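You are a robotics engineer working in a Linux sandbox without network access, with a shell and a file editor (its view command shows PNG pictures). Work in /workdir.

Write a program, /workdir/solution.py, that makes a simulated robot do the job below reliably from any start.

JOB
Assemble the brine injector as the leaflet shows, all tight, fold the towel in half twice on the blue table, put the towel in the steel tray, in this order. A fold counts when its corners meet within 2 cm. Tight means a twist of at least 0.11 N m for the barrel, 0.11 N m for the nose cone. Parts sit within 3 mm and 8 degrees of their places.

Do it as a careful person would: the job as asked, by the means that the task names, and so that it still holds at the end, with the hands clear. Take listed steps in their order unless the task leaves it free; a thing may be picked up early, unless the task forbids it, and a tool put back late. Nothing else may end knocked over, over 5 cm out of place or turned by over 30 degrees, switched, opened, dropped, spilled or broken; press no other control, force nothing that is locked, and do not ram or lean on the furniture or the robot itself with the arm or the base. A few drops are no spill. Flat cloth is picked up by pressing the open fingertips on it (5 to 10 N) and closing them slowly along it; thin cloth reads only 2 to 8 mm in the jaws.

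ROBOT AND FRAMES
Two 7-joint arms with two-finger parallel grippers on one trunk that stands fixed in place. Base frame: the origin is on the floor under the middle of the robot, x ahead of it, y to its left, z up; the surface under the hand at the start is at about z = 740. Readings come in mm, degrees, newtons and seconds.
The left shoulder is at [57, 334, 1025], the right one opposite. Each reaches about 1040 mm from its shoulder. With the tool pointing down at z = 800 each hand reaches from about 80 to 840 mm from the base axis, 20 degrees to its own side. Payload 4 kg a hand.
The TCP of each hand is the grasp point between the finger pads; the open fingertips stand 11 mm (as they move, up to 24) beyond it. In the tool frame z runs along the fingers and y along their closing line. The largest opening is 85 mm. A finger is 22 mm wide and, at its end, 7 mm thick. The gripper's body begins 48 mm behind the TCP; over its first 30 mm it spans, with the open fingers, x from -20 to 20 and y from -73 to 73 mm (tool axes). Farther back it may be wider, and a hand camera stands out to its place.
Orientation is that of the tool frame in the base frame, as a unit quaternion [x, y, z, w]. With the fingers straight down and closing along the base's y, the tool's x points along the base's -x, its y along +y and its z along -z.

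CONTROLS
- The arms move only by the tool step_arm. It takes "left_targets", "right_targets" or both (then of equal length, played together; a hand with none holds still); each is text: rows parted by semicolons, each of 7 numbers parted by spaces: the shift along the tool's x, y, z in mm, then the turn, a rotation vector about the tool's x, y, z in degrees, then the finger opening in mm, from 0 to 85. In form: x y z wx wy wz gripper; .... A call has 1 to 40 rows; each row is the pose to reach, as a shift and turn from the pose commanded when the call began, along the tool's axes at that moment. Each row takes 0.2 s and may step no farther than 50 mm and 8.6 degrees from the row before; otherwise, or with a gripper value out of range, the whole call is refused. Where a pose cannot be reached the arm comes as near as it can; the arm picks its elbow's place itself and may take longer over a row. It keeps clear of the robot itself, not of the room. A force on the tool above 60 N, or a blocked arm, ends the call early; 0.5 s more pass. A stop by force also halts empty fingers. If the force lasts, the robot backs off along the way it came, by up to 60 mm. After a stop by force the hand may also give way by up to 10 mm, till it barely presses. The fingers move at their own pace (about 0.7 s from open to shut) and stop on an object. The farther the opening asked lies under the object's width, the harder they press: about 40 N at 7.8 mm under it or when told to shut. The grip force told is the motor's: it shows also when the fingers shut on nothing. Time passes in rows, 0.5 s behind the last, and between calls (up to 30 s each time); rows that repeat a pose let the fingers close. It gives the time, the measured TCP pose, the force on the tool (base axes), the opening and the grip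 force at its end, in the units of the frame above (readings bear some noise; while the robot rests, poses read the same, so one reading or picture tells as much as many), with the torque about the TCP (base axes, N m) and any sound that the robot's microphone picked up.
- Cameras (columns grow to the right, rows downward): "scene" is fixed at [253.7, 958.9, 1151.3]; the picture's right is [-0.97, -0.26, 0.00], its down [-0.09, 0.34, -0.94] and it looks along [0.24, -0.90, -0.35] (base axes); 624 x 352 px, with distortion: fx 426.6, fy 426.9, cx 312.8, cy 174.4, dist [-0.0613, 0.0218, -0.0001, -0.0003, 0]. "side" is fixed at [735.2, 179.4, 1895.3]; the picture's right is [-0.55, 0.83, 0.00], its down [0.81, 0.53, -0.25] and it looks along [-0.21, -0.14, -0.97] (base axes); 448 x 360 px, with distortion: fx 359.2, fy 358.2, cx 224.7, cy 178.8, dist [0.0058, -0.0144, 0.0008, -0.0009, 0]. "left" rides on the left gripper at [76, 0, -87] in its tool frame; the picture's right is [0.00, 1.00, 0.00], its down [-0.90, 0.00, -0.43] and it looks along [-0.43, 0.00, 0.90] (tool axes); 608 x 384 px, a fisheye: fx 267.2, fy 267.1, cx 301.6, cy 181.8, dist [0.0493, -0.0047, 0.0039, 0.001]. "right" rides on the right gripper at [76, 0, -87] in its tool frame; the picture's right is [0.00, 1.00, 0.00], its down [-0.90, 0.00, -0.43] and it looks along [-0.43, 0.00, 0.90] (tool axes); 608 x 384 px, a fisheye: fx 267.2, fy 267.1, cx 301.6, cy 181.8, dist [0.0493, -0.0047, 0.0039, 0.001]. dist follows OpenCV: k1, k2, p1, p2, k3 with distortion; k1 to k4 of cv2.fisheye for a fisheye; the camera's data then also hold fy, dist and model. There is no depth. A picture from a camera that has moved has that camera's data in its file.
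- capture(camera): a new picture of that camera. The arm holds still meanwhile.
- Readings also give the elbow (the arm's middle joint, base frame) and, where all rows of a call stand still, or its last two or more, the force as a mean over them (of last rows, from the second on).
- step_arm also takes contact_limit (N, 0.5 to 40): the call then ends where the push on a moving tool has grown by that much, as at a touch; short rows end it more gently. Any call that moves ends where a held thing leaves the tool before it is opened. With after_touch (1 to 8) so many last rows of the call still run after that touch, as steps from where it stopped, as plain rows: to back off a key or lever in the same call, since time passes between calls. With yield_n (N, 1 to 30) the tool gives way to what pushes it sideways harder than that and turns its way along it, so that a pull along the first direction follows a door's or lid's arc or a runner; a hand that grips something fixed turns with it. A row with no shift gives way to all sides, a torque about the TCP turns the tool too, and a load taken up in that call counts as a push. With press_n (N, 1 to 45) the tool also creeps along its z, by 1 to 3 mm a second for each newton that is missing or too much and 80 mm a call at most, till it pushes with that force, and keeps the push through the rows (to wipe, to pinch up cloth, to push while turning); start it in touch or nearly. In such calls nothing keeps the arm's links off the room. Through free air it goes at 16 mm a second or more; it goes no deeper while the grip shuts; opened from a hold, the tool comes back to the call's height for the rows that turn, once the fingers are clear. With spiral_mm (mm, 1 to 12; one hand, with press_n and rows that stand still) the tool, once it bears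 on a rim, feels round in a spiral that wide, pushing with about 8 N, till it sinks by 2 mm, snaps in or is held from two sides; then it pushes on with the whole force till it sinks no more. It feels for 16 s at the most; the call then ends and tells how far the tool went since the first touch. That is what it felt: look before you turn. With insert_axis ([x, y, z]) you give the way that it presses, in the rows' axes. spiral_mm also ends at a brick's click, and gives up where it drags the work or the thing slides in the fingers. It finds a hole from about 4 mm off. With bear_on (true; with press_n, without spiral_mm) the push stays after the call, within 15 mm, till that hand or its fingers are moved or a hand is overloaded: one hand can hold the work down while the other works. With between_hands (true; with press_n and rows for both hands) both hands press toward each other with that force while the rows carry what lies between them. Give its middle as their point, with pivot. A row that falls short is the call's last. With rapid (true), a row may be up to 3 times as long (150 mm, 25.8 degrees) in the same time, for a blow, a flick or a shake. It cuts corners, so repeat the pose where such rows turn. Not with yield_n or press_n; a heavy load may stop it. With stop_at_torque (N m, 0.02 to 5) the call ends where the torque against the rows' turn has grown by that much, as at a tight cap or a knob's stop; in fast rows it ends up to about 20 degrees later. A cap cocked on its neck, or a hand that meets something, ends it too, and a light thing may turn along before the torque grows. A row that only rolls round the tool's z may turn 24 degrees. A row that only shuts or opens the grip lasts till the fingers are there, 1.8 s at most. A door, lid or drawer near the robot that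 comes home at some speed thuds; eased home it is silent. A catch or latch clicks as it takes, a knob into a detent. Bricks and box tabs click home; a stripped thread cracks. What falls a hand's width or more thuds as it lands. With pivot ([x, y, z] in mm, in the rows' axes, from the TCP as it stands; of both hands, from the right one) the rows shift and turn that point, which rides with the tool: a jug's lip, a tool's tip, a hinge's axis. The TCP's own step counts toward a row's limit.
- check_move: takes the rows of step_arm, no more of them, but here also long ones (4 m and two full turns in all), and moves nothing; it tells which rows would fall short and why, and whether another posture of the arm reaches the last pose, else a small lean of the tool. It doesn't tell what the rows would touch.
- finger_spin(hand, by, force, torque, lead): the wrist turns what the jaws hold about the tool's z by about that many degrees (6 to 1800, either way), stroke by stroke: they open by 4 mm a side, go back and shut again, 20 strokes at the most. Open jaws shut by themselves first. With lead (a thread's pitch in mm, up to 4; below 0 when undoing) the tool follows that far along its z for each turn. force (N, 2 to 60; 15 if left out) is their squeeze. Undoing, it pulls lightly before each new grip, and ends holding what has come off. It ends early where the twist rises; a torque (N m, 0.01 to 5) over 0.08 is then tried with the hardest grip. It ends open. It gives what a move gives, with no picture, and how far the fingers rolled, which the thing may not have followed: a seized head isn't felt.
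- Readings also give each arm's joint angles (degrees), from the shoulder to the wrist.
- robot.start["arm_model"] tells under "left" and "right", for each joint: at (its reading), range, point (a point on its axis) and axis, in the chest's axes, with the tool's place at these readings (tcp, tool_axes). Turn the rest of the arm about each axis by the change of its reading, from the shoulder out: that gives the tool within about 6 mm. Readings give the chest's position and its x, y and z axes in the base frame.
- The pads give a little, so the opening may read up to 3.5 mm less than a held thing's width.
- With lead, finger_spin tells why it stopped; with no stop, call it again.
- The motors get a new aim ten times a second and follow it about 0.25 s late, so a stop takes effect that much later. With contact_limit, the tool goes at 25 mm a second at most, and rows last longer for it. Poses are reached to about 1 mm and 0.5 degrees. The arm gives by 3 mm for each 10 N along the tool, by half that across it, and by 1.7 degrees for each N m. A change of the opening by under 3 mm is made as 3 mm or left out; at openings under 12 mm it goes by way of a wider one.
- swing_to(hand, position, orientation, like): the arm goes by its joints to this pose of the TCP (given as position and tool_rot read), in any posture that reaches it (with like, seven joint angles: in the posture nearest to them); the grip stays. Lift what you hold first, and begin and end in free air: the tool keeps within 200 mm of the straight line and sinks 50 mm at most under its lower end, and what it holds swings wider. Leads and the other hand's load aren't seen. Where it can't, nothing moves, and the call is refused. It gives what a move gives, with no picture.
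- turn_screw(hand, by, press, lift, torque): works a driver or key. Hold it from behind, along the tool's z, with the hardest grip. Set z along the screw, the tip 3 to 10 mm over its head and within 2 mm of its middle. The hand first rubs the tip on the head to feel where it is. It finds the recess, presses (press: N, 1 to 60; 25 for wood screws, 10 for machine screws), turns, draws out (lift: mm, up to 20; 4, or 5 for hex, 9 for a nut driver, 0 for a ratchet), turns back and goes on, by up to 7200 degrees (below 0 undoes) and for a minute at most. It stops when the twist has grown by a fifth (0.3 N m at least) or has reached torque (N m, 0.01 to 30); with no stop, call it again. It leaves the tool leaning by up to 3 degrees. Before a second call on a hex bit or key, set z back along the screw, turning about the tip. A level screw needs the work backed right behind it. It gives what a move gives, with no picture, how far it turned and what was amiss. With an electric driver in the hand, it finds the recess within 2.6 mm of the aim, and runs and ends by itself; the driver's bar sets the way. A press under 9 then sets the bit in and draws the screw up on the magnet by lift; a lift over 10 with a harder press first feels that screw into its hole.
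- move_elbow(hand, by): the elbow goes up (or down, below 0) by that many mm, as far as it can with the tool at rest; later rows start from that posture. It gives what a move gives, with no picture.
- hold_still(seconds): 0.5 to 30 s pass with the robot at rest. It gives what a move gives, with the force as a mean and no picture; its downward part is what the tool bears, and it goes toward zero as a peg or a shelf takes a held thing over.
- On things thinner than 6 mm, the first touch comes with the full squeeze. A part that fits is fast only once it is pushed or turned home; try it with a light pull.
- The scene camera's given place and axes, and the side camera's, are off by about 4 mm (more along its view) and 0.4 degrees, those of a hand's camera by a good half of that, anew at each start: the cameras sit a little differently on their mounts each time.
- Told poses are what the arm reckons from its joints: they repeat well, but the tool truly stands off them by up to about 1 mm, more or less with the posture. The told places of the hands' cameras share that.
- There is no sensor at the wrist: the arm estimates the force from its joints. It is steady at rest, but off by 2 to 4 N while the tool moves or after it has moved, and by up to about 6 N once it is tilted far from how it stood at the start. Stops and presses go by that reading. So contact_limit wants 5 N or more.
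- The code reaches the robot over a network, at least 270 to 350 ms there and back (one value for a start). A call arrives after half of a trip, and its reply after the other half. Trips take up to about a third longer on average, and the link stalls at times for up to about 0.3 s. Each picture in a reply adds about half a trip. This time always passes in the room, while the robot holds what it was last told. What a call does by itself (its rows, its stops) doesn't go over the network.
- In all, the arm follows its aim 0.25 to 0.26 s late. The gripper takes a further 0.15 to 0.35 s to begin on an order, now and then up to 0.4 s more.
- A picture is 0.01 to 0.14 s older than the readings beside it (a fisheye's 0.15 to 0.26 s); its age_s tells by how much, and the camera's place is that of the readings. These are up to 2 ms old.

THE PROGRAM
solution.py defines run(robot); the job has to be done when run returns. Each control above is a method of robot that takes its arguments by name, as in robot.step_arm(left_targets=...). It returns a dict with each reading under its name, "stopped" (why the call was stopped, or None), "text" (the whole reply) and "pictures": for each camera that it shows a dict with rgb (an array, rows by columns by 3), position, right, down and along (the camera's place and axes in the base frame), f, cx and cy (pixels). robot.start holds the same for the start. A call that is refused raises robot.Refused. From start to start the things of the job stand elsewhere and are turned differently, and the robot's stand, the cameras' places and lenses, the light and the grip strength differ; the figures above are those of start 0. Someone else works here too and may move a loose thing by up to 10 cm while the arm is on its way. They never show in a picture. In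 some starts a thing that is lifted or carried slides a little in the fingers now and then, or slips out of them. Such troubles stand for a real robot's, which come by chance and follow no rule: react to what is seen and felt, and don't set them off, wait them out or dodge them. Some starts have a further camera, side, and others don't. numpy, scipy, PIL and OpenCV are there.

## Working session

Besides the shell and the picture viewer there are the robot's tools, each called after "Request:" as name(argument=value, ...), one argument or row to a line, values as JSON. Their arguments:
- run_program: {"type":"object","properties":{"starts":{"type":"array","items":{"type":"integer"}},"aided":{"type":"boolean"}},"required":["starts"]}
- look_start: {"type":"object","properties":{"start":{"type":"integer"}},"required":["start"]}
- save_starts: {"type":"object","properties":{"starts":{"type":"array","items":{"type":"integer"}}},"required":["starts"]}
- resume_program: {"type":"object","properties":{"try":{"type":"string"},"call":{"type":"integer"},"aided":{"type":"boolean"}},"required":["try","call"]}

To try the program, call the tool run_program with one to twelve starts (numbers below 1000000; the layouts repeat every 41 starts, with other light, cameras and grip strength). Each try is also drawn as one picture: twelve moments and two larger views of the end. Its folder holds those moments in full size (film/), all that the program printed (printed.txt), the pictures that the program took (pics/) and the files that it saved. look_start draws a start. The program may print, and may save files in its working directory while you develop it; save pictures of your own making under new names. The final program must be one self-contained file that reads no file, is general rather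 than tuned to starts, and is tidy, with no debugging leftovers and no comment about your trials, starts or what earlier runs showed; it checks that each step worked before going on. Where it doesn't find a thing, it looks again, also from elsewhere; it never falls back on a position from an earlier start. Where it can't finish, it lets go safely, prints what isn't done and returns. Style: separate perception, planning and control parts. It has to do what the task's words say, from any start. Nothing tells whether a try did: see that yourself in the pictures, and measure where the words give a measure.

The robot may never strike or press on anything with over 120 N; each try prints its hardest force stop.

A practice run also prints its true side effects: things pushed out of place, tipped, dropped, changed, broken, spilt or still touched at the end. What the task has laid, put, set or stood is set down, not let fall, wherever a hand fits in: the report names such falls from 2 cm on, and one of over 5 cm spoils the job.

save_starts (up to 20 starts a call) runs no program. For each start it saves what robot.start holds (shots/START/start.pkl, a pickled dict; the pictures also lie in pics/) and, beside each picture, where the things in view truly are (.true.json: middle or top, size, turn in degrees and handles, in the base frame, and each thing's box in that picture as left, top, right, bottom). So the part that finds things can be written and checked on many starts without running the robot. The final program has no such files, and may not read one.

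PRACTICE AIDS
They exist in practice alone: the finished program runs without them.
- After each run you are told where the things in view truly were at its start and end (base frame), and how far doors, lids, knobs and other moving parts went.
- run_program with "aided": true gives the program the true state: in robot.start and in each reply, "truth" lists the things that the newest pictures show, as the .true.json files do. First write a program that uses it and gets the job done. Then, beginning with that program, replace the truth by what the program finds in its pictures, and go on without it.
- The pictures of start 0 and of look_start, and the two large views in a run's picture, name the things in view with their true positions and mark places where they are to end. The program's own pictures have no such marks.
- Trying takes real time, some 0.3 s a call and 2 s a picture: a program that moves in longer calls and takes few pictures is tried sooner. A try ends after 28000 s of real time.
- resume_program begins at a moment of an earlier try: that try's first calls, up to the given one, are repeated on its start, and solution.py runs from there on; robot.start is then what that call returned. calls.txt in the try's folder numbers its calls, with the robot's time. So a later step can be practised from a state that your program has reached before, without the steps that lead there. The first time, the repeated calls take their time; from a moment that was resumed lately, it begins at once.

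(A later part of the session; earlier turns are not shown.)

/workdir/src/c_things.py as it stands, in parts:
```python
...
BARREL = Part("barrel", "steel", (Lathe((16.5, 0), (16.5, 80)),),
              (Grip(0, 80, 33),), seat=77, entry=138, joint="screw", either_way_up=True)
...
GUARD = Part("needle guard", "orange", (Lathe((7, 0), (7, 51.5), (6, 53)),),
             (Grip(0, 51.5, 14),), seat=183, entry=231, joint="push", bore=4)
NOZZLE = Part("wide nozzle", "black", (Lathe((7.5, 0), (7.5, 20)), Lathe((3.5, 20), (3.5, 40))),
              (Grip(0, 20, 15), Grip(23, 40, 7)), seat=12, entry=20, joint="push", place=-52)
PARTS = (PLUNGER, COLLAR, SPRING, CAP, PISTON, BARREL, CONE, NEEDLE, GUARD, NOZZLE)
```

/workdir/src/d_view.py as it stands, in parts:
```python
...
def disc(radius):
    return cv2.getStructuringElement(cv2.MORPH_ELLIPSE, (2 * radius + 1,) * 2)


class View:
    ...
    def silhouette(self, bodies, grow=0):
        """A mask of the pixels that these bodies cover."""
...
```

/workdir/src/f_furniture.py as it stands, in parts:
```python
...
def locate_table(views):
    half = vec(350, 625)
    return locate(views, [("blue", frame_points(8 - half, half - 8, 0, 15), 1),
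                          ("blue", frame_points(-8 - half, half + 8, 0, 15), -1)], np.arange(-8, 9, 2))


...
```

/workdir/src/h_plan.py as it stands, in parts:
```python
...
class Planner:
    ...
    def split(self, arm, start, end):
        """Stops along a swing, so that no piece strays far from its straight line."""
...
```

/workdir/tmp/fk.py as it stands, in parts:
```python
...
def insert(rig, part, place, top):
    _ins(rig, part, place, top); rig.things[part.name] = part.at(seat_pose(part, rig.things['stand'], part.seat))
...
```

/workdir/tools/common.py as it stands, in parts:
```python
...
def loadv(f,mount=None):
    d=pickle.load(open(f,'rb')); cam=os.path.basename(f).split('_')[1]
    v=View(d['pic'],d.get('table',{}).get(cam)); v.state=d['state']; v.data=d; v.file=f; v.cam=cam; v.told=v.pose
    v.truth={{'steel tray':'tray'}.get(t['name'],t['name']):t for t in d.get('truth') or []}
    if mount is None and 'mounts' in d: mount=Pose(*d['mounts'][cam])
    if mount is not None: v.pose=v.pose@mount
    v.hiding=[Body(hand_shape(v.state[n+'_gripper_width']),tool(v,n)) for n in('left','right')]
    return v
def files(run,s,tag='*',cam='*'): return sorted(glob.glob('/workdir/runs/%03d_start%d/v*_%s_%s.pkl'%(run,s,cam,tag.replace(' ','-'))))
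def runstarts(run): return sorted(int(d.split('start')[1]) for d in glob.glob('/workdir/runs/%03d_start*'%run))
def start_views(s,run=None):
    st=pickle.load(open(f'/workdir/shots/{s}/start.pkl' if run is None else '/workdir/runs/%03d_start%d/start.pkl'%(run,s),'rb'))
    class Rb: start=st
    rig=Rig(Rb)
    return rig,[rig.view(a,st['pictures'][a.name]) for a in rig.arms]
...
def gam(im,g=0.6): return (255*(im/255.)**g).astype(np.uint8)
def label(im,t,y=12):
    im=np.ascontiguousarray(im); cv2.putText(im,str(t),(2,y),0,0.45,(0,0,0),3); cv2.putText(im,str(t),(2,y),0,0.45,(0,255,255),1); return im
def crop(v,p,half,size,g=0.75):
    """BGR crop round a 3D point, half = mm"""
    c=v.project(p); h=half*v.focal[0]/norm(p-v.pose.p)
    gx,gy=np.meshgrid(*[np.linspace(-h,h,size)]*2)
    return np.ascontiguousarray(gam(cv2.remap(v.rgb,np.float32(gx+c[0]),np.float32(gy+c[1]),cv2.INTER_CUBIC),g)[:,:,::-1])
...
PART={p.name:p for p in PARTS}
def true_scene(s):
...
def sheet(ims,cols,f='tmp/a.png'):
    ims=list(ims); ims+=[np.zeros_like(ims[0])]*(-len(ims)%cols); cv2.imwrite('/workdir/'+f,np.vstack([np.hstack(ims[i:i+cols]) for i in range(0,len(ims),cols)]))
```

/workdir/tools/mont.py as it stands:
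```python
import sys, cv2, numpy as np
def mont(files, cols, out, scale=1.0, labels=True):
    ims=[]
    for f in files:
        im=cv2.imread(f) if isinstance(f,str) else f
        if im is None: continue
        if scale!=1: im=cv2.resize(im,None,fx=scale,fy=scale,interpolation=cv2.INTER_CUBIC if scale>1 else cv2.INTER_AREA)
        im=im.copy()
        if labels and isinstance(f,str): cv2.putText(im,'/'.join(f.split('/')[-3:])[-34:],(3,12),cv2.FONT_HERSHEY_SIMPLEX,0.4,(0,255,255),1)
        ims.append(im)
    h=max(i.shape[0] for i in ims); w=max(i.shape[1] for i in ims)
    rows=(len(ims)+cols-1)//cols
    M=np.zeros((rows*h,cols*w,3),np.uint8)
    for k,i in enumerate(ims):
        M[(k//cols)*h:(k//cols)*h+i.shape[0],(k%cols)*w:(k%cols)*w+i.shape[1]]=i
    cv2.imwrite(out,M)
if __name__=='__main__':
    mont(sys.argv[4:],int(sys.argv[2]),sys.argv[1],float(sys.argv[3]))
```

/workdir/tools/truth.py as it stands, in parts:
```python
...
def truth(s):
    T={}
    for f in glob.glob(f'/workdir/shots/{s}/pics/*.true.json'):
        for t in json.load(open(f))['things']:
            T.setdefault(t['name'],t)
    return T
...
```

View /workdir/tmp/a.png

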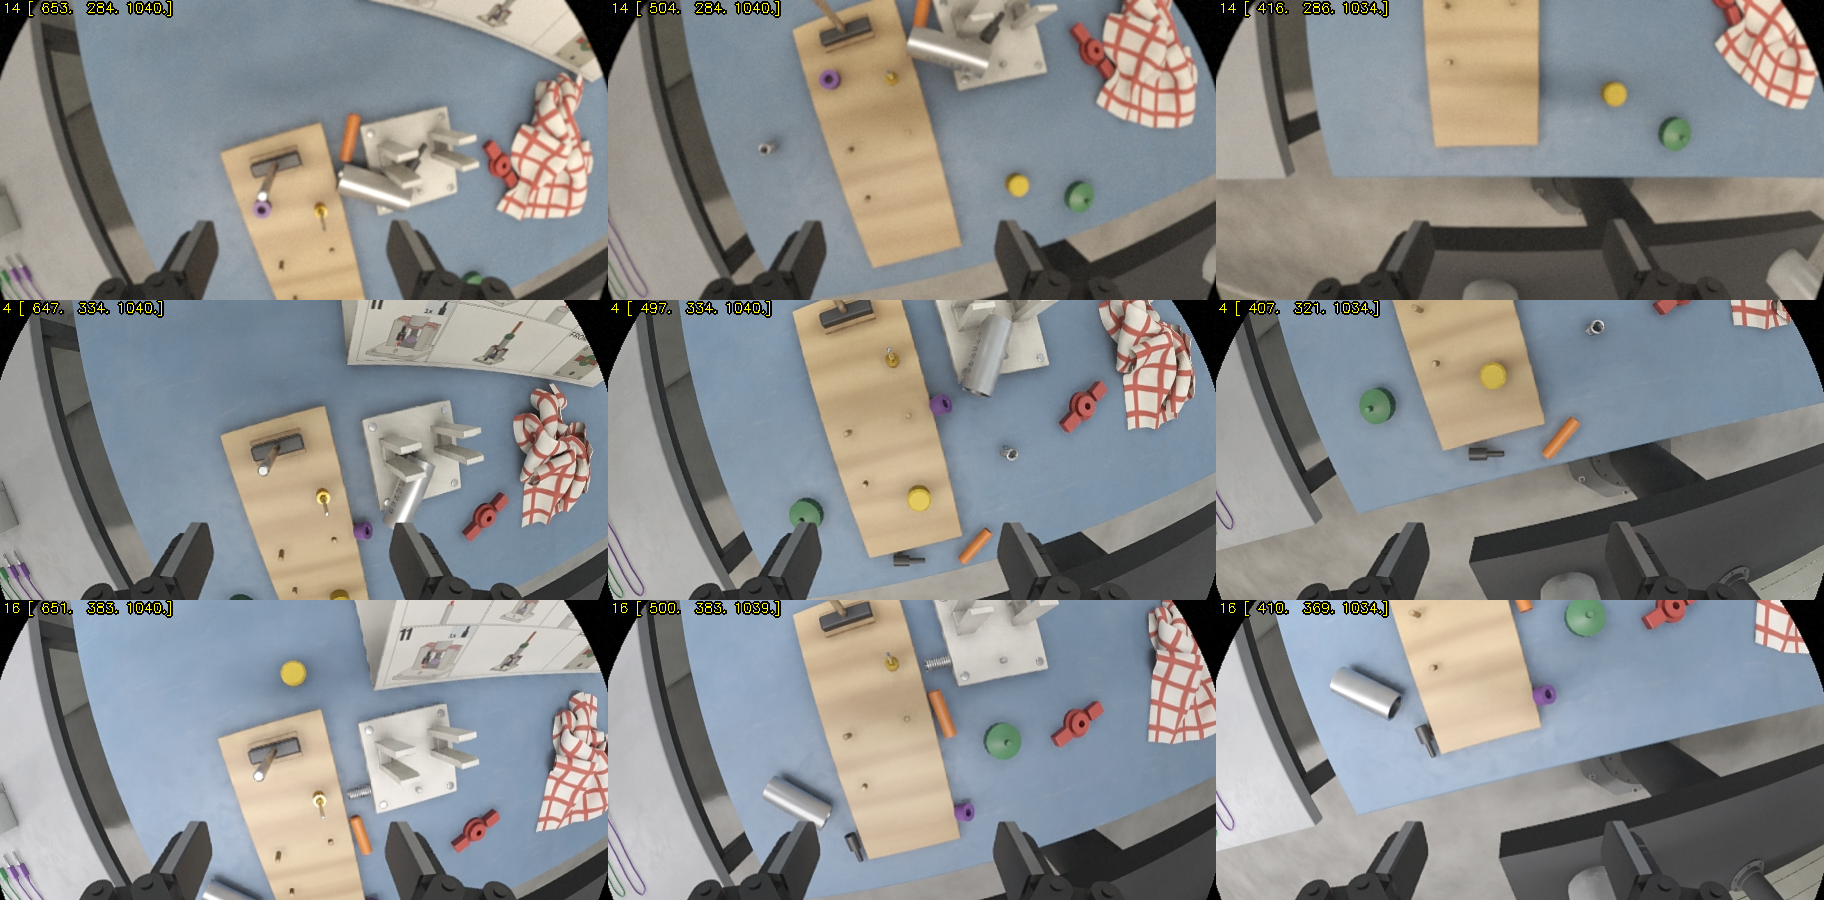

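Request:
save_starts(
  starts=[20,21,22,23,24,25,26,27,28,29,30,31,32,33,34,35,36,37,38,39],
)

```text
shots/20: start.pkl, pics/000_scene.true.json, pics/000_right.true.json, pics/000_left.true.json, pics/000_side.true.json
shots/21: start.pkl, pics/000_scene.true.json, pics/000_right.true.json, pics/000_left.true.json, pics/000_side.true.json
shots/22: start.pkl, pics/000_scene.true.json, pics/000_right.true.json, pics/000_left.true.json, pics/000_side.true.json
shots/23: start.pkl, pics/000_scene.true.json, pics/000_right.true.json, pics/000_left.true.json, pics/000_side.true.json
shots/24: start.pkl, pics/000_scene.true.json, pics/000_right.true.json, pics/000_left.true.json, pics/000_side.true.json
shots/25: start.pkl, pics/000_scene.true.json, pics/000_right.true.json, pics/000_left.true.json, pics/000_side.true.json
shots/26: start.pkl, pics/000_scene.true.json, pics/000_right.true.json, pics/000_left.true.json, pics/000_side.true.json
shots/27: start.pkl, pics/000_scene.true.json, pics/000_right.true.json, pics/000_left.true.json, pics/000_side.true.json
shots/28: start.pkl, pics/000_scene.true.json, pics/000_right.true.json, pics/000_left.true.json, pics/000_side.true.json
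shots/29: start.pkl, pics/000_scene.true.json, pics/000_right.true.json, pics/000_left.true.json, pics/000_side.true.json
shots/30: start.pkl, pics/000_scene.true.json, pics/000_right.true.json, pics/000_left.true.json, pics/000_side.true.json
shots/31: start.pkl, pics/000_scene.true.json, pics/000_right.true.json, pics/000_left.true.json, pics/000_side.true.json
shots/32: start.pkl, pics/000_scene.true.json, pics/000_right.true.json, pics/000_left.true.json, pics/000_side.true.json
shots/33: start.pkl, pics/000_scene.true.json, pics/000_right.true.json, pics/000_left.true.json, pics/000_side.true.json
shots/34: start.pkl, pics/000_scene.true.json, pics/000_right.true.json, pics/000_left.true.json, pics/000_side.true.json
shots/35: start.pkl, pics/000_scene.true.json, pics/000_right.true.json, pics/000_left.true.json, pics/000_side.true.json
shots/36: start.pkl, pics/000_scene.true.json, pics/000_right.true.json, pics/000_left.true.json, pics/000_side.true.json
shots/37: start.pkl, pics/000_scene.true.json, pics/000_right.true.json, pics/000_left.true.json, pics/000_side.true.json
shots/38: start.pkl, pics/000_scene.true.json, pics/000_right.true.json, pics/000_left.true.json, pics/000_side.true.json
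shots/39: start.pkl, pics/000_scene.true.json, pics/000_right.true.json, pics/000_left.true.json, pics/000_side.true.json
```

Request:
save_starts(
  starts=[40],
)

```text
shots/40: start.pkl, pics/000_scene.true.json, pics/000_right.true.json, pics/000_left.true.json, pics/000_side.true.json
```

```bash
cd /workdir && ls shots | wc -l && cat tools/truth.py && cat > tmp/t17.py <<'EOF'
import sys; sys.path.insert(0,'tools')
from common import *
for s in range(41):
    T=truth(s); t=np.array(T['blue table']['top']); S=t+[-50,245,0]; out='%2d tab %d,%d'%(s,t[0],t[1])
    for p in PARTS:
        if p.name not in T: out+=' | %s ?'%p.name.split()[-1]; continue
        k=T[p.name]; d=np.array(k['centre'])-S; lying=p in (BARREL,GUARD,NOZZLE)
        odd=abs(k['tilt']-90*lying)>3; near=abs(d[0]+15)<55+25 and abs(d[1])<55+25
        if odd or near or k['centre'][0]>780: out+=' | %s t%d z%d%s%s'%(p.name.split()[-1],k['tilt'],k['foot_top_z'][0]-740,' ST(%d,%d)'%tuple(d[:2]) if near else '',' x%d'%k['centre'][0] if k['centre'][0]>780 else '')
    print(out)
EOF
python tmp/t17.py
```

```text
41
import json,glob,os
def truth(s):
    T={}
    for f in glob.glob(f'/workdir/shots/{s}/pics/*.true.json'):
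        for t in json.load(open(f))['things']:
            T.setdefault(t['name'],t)
    return T
def starts():
    return sorted(int(x) for x in os.listdir('/workdir/shots'))
if __name__=='__main__':
    names=set()
    for s in starts(): names|=set(truth(s))
    for n in sorted(names):
        print(n)
        for s in starts():
            t=truth(s).get(n)
            if t: print('  ',s,{k:v for k,v in t.items() if k not in('name','box','corners')})
            else: print('  ',s,None)
 0 tab 680,-75
 1 tab 630,-75
 2 tab 680,-75 | spring t0 z0 x806 | guard t90 z12 ST(-59,19) | nozzle t78 z-1
 3 tab 630,-75
 4 tab 630,-25 | collar t48 z-3 | barrel t90 z12 ST(-50,23)
 5 tab 580,-125
 6 tab 730,-25 | piston t0 z12 ST(-32,48) | nozzle t90 z-3 ST(46,71)
 7 tab 730,25 | nozzle t90 z0 x811
 8 tab 680,-25 | barrel t99 z0 | nozzle t90 z-1 x803
 9 tab 780,-75 | spring t0 z0 x837 | piston t0 z0 x887 | cone t23 z0 ST(-16,70)
10 tab 730,-75 | collar t90 z-4 ST(62,30) | cone t22 z-3 | guard t90 z12 ST(-23,17)
11 tab 680,-125 | piston t25 z-2 | cone t18 z-2 ST(-93,12)
12 tab 530,-75 | guard t90 z12 ST(-15,0)
13 tab 580,-125 | barrel t81 z-3 | cone t18 z-3
14 tab 630,-75 | barrel t95 z6 ST(-28,58) | guard t89 z-3 ST(31,68) | nozzle t90 z12 ST(-9,0)
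15 tab 630,-125 | nozzle t90 z9 ST(-67,-1)
16 tab 630,25 | collar t40 z-3 | spring t90 z-3 ST(-39,69) | guard t90 z0 ST(-94,78)
17 tab 730,25 | guard t89 z-3 ST(-94,-35)
18 tab 680,-25 | piston t0 z12 ST(-35,3) | guard t74 z0
19 tab 680,25
20 tab 680,-125 | guard t89 z9 ST(-5,3)Traceback (most recent call last):
  File "/workdir/tmp/t17.py", line 4, in <module>
    T=truth(s); t=np.array(T['blue table']['top']); S=t+[-50,245,0]; out='%2d tab %d,%d'%(s,t[0],t[1])
                           ~^^^^^^^^^^^^^^
KeyError: 'blue table'
```

```bash
cd /workdir && python - <<'EOF'
import sys; sys.path.insert(0,'tools')
from truth import *
for s in range(20,41):
    T=truth(s)
    if 'blue table' not in T: print(s,[(n,t.get('centre',t.get('top'))) for n,t in T.items() if 'stand' in n or 'table' in n or 'board' in n])
print(sorted(truth(20)))
EOF
sed -i "s/T=truth(s); t=/T=truth(s)\n    if 'blue table' not in T: print(s,'no table'); continue\n    t=/; s/range(41)/range(21,41)/" tmp/t17.py; python tmp/t17.py
```

```text
21 [('drying board', [540.0, 420.0, 755.0])]
['barrel', 'blue table', 'dose collar', 'drying board', 'needle', 'needle guard', 'nose cone', 'piston', 'plunger', 'return spring', 'towel', 'tray', 'wide nozzle', 'winged cap']
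21 no table
22 tab 730,-75 | cap t0 z0 x789 | cone t24 z-1 ST(-84,-18)
23 tab 680,-25 | cone t22 z-2
24 tab 630,25 | guard t92 z10 ST(-28,77)
25 tab 630,25 | barrel t87 z8 ST(28,62)
26 tab 730,25 | barrel t0 z12 ST(-46,-5)
27 tab 680,-75
28 tab 730,75 | spring t0 z12 ST(-58,28) | cap t0 z0 x890 | cone t17 z-3
29 tab 780,-75 | nozzle t90 z11 ST(-43,5)
30 tab 630,-25 | piston t90 z-4 | cone t22 z-3 ST(-87,77) | nozzle t73 z-3
31 tab 680,-25 | collar t90 z-4 ST(43,77) | nozzle t76 z-1
32 tab 730,-75 | piston t0 z0 x810 | barrel t90 z0 x837
33 tab 630,-75 | piston t33 z-2
34 tab 580,-75
35 tab 680,-25 | barrel t90 z-6 x888
36 tab 680,75
37 tab 630,25 | barrel t90 z-3 ST(62,54)
38 tab 680,-75
39 tab 630,-25 | collar t90 z-4 | nozzle t90 z9 ST(4,8)
40 tab 730,-75
```

```bash
cd /workdir && cat > tmp/t18.py <<'EOF'
import sys; sys.path.insert(0,'tools')
from common import *
ims=[]
for s in map(int,sys.argv[1:]):
    rig,V=start_views(s); ims.append(label(np.ascontiguousarray(gam(V[0].rgb,0.8)[:270,:,::-1]),'%d'%s))
sheet(ims,3)
for s in range(41):
    rig,V=start_views(s); T=truth(s); t,sc=locate_table(V)
    print(s,(t.p-T.get('blue table',{'top':t.p*0})['top'])[:2].round(),'%.2f'%sc,end=' ; ')
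EOF
rm -f tmp/a.png; python tmp/t18.py 21 26 28 35 37 39
```

```text
0 [1. 2.] 0.54 ; 1 [ 0. -4.] 0.58 ; 2 [1. 4.] 0.48 ; 3 [ 0. -4.] 0.56 ; 4 [ 1. -2.] 0.54 ; 5 [ 1. -0.] 0.42 ; 6 [-5.  2.] 0.55 ; 7 [-5.  2.] 0.49 ; 8 [-3. -3.] 0.59 ; 9 [3. 0.] 0.45 ; 10 [-1.  4.] 0.54 ; 11 [1. 9.] 0.44 ; 12 [1. 3.] 0.47 ; 13 [ 7. -2.] 0.42 ; 14 [ 4. -1.] 0.55 ; 15 [ 0. -8.] 0.58 ; 16 [5. 0.] 0.54 ; 17 [ 0. -4.] 0.49 ; 18 [-2.  2.] 0.65 ; 19 [5. 3.] 0.45 ; 20 [-2.  5.] 0.65 ; 21 [677.  21.] 0.52 ; 22 [-3.  0.] 0.54 ; 23 [ 1. -0.] 0.54 ; 24 [-1.  4.] 0.52 ; 25 [-3. -1.] 0.64 ; 26 [-9.  4.] 0.47 ; 27 [ 2. -1.] 0.52 ; 28 [-1.  4.] 0.56 ; 29 [-7. -1.] 0.57 ; 30 [-4. -3.] 0.47 ; 31 [3. 4.] 0.57 ; 32 [0. 3.] 0.53 ; 33 [1. 0.] 0.57 ; 34 [6. 0.] 0.41 ; 35 [-3. -7.] 0.59 ; 36 [ 2. -4.] 0.51 ; 37 [-4.  4.] 0.60 ; 38 [-1. -2.] 0.49 ; 39 [1. 6.] 0.56 ; 40 [-1.  3.] 0.55 ; 
```

View /workdir/tmp/a.png

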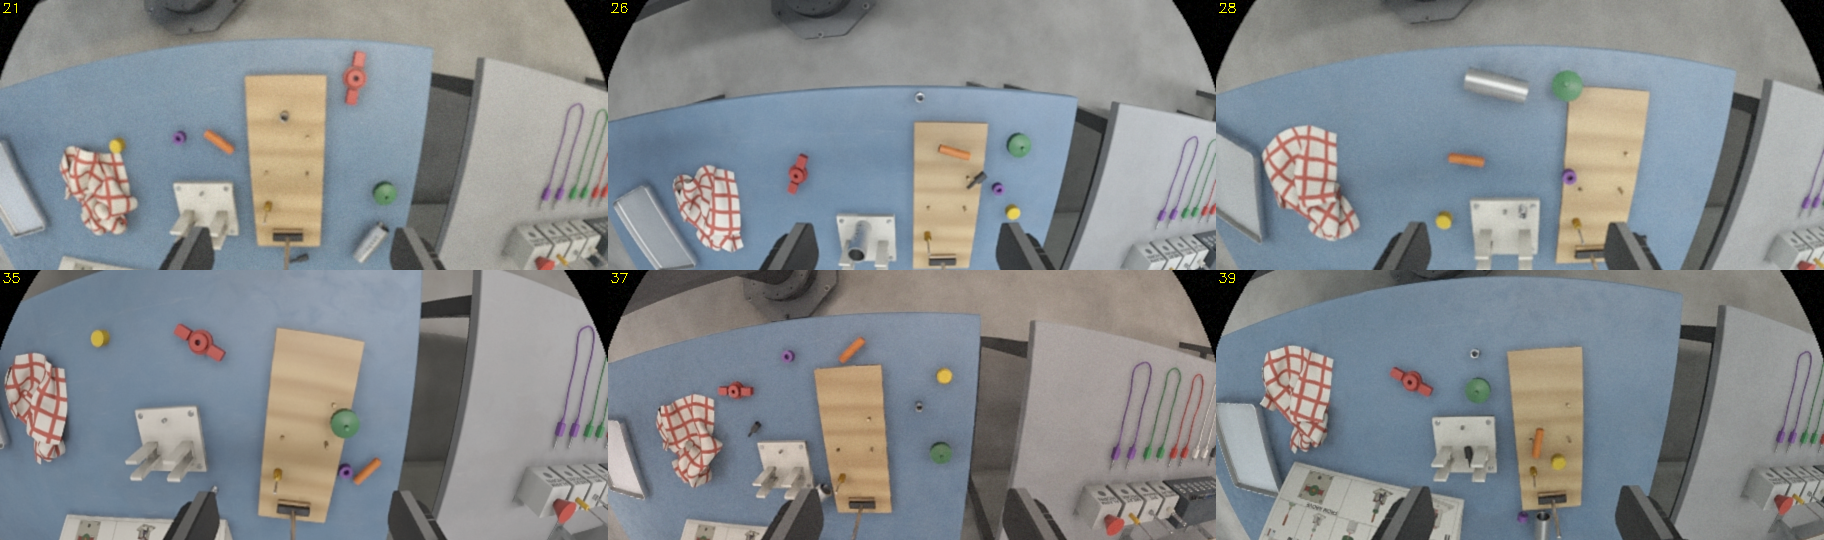

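```bash
cd /workdir && cat > tmp/t19.py <<'EOF'
import sys; sys.path.insert(0,'tools')
from common import *
ims=[]
for s,tag,n in ((14,'barrel','barrel'),(4,'barrel','barrel'),(4,'stand','barrel'),(16,'return spring','return spring')):
    for f in files(5,s,tag)[:2]:
        v=loadv(f); ims.append(crop(v,np.array(truth(s)[n]['centre']),70,300,1.0))
for s,n in ((26,'barrel'),(28,'return spring')):
    rig,V=start_views(s); ims.append(crop(V[0],np.array(truth(s)[n]['centre']),70,300,1.0))
sheet(ims,5)
EOF
rm -f tmp/a.png; python tmp/t19.py
```

```text
(no output)
```

View /workdir/tmp/a.png

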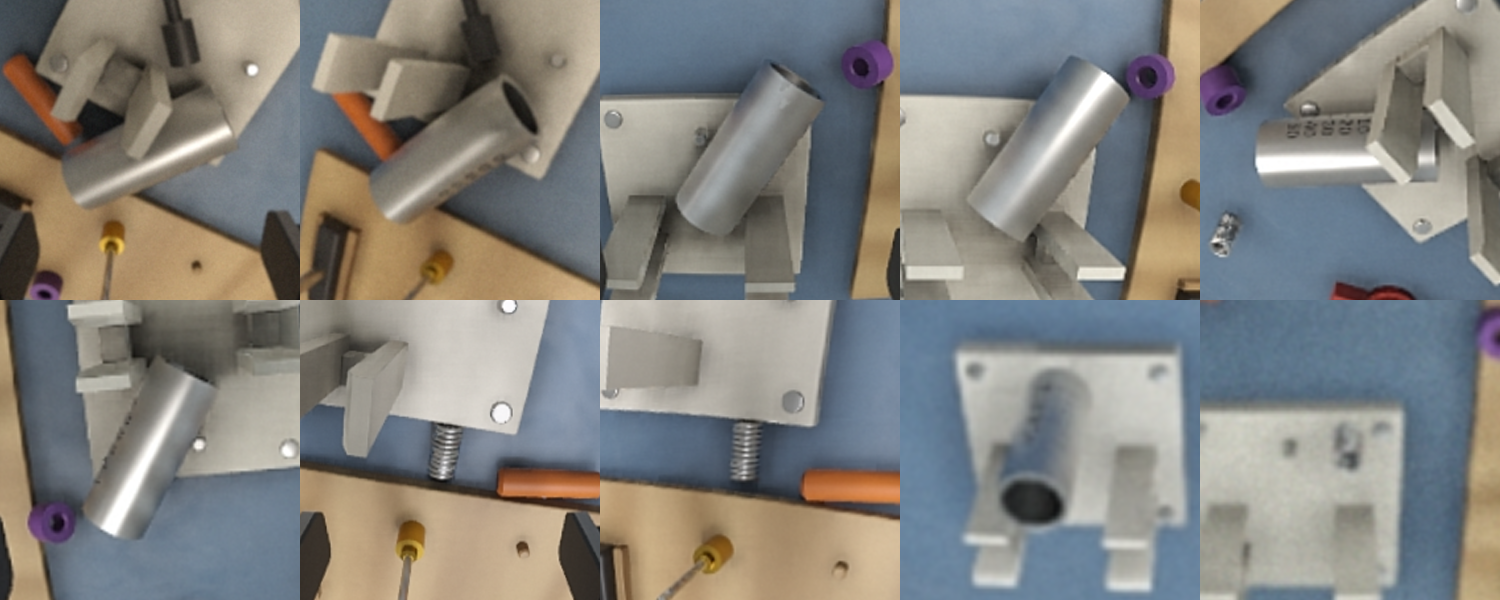

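```bash
cd /workdir && grep -E "SCREWED|DONE" runs/006_start*/log.txt | cut -c1-120; python - <<'EOF'
import cv2
for i in range(3): print(cv2.imread('tmp/leaf%d.png'%i).shape)
EOF
cat > tmp/t20.py <<'EOF'
import sys; sys.path.insert(0,'tools')
from common import *
for s in runstarts(5):
    f=files(5,s,'stand')[1]; v=loadv(f); th=true_scene(s); S=th['stand']
    parts=[b for n,b in th.items() if n in PART]
    m=v.silhouette([S])&~v.silhouette(parts,3)&v.open_to_view; m=cv2.erode(np.uint8(m),disc(3))>0
    o='%2d stand u-v %s light %s'%(s,np.percentile((v.tint[...,0]-v.tint[...,1])[m],(3,25,50,75)),np.percentile(v.light[m],(10,50,90)))
    for n in('barrel','return spring'):
        try: w=loadv(files(5,s,n)[0])
        except: continue
        m=cv2.erode(np.uint8(w.silhouette([th[n]])),disc(2))>0
        o+=' | %s %s'%(n[:4],np.percentile((w.tint[...,0]-w.tint[...,1])[m],(25,50,75)))
    print(o)
EOF
python tmp/t20.py
```

```text
runs/006_start0/log.txt:DONE plunger [630.0, 238.0, 768.0] t104 y90 z[726.0, 810.0]
runs/006_start0/log.txt:DONE dose collar [574.0, 236.0, 747.0] t0 y79 z[740.0, 754.0]
runs/006_start0/log.txt:DONE return spring [555.0, 241.0, 746.0] t90 y94 z[737.0, 756.0]
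runs/006_start0/log.txt:DONE winged cap [540.0, 217.0, 757.0] t102 y-110 z[730.0, 784.0]
runs/006_start0/log.txt:DONE piston [558.0, 228.0, 756.0] t52 y-165 z[736.0, 776.0]
runs/006_start0/log.txt:DONE barrel [551.0, 227.0, 798.0] t1 y113 z[758.0, 839.0]
runs/006_start0/log.txt:SCREWED barrel [521.0, 177.0, 757.0] t90 y149 z[736.0, 777.0]
runs/006_start0/log.txt:DONE nose cone [488.0, 192.0, 763.0] t24 y160 z[738.0, 788.0]
runs/006_start1/log.txt:DONE plunger [580.0, 170.0, 811.0] t0 y-91 z[752.0, 871.0]
runs/006_start1/log.txt:DONE dose collar [580.0, 169.0, 775.0] t0 y42 z[768.0, 782.0]
runs/006_start1/log.txt:DONE return spring [580.0, 170.0, 796.0] t0 y87 z[782.0, 810.0]
runs/006_start1/log.txt:DONE winged cap [580.0, 170.0, 817.0] t0 y-90 z[810.0, 825.0]
runs/006_start1/log.txt:DONE piston [581.0, 169.0, 870.0] t0 y147 z[860.0, 879.0]
runs/006_start1/log.txt:DONE barrel [580.0, 169.0, 859.0] t0 y118 z[819.0, 899.0]
runs/006_start1/log.txt:SCREWED barrel [580.0, 169.0, 856.0] t0 y121 z[816.0, 896.0]
runs/006_start1/log.txt:DONE nose cone [580.0, 169.0, 903.0] t0 y73 z[887.0, 919.0]
runs/006_start1/log.txt:SCREWED nose cone [580.0, 171.0, 900.0] t0 y72 z[884.0, 916.0]
runs/006_start1/log.txt:DONE needle [580.0, 170.0, 939.0] t0 y-153 z[908.0, 970.0]
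runs/006_start1/log.txt:DONE needle guard [580.0, 169.0, 952.0] t0 y112 z[925.0, 978.0]
runs/006_start17/log.txt:DONE plunger [679.0, 270.0, 811.0] t0 y-90 z[752.0, 871.0]
runs/006_start17/log.txt:DONE dose collar [680.0, 270.0, 775.0] t0 y-95 z[768.0, 782.0]
runs/006_start17/log.txt:DONE return spring [455.0, 88.0, 746.0] t90 y-48 z[737.0, 756.0]
runs/006_start17/log.txt:DONE winged cap [680.0, 271.0, 789.0] t0 y-90 z[782.0, 797.0]
runs/006_start17/log.txt:DONE piston [680.0, 270.0, 870.0] t0 y72 z[860.0, 879.0]
runs/006_start17/log.txt:DONE barrel [680.0, 269.0, 831.0] t0 y130 z[791.0, 871.0]
runs/006_start17/log.txt:SCREWED barrel [680.0, 270.0, 828.0] t0 y132 z[788.0, 868.0]
runs/006_start17/log.txt:DONE nose cone [681.0, 270.0, 883.0] t1 y41 z[867.0, 899.0]
runs/006_start17/log.txt:SCREWED nose cone [679.0, 270.0, 883.0] t1 y43 z[867.0, 899.0]
runs/006_start17/log.txt:DONE needle [680.0, 270.0, 922.0] t0 y26 z[891.0, 953.0]
runs/006_start17/log.txt:DONE needle guard [680.0, 268.0, 931.0] t0 y127 z[905.0, 958.0]
(1200, 1560, 3)
(1200, 1560, 3)
(1200, 1560, 3)
 0 stand u-v [-0.01  0.02  0.03  0.06] light [0.65 0.96 1.14] | barr [-0.07 -0.02 -0.  ] | retu [-0.12 -0.07 -0.03]
 2 stand u-v [-0.01  0.02  0.04  0.06] light [0.63 0.89 1.11] | barr [-0.37 -0.34 -0.03] | retu [-0.08 -0.06 -0.04]
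 3 stand u-v [-0.1   0.01  0.02  0.04] light [0.6  0.91 1.11] | barr [-0.3  -0.19 -0.05] | retu [-0.34 -0.15 -0.09]
 4 stand u-v [-0.01  0.02  0.04  0.05] light [0.48 0.83 1.04] | barr [-0.09 -0.05 -0.01] | retu [-0.18 -0.13 -0.07]
 5 stand u-v [-0.05 -0.03 -0.02 -0.01] light [0.64 0.88 1.  ] | barr [-0.39 -0.08 -0.06] | retu [-0.17 -0.1  -0.08]
 7 stand u-v [0.   0.04 0.04 0.05] light [0.68 0.96 1.19] | barr [-0.05 -0.03 -0.01] | retu [0.   0.08 0.25]
 9 stand u-v [0.02 0.03 0.04 0.06] light [0.65 0.94 1.12] | barr [0.02 0.38 0.44] | retu [0.25 0.32 0.37]
10 stand u-v [0.01 0.05 0.06 0.08] light [0.54 0.9  1.09] | barr [-0.07 -0.01  0.43] | retu [-0.14 -0.08 -0.05]
12 stand u-v [-0.04  0.01  0.02  0.05] light [0.51 0.9  1.1 ] | barr [-0.13 -0.09 -0.07] | retu [-0.16 -0.12 -0.09]
14 stand u-v [-0.04  0.01  0.03  0.06] light [0.45 0.81 1.04] | barr [-0.2  -0.01  0.05] | retu [-0.13 -0.08 -0.04]
16 stand u-v [-0.04 -0.01 -0.01  0.02] light [0.57 0.9  1.09] | barr [-0.07 -0.06 -0.03] | retu [-0.27 -0.23 -0.05]
19 stand u-v [-0.03 -0.01 -0.    0.  ] light [0.64 0.94 1.11] | barr [-0.11 -0.08 -0.04] | retu [-0.14 -0.09 -0.08]
```

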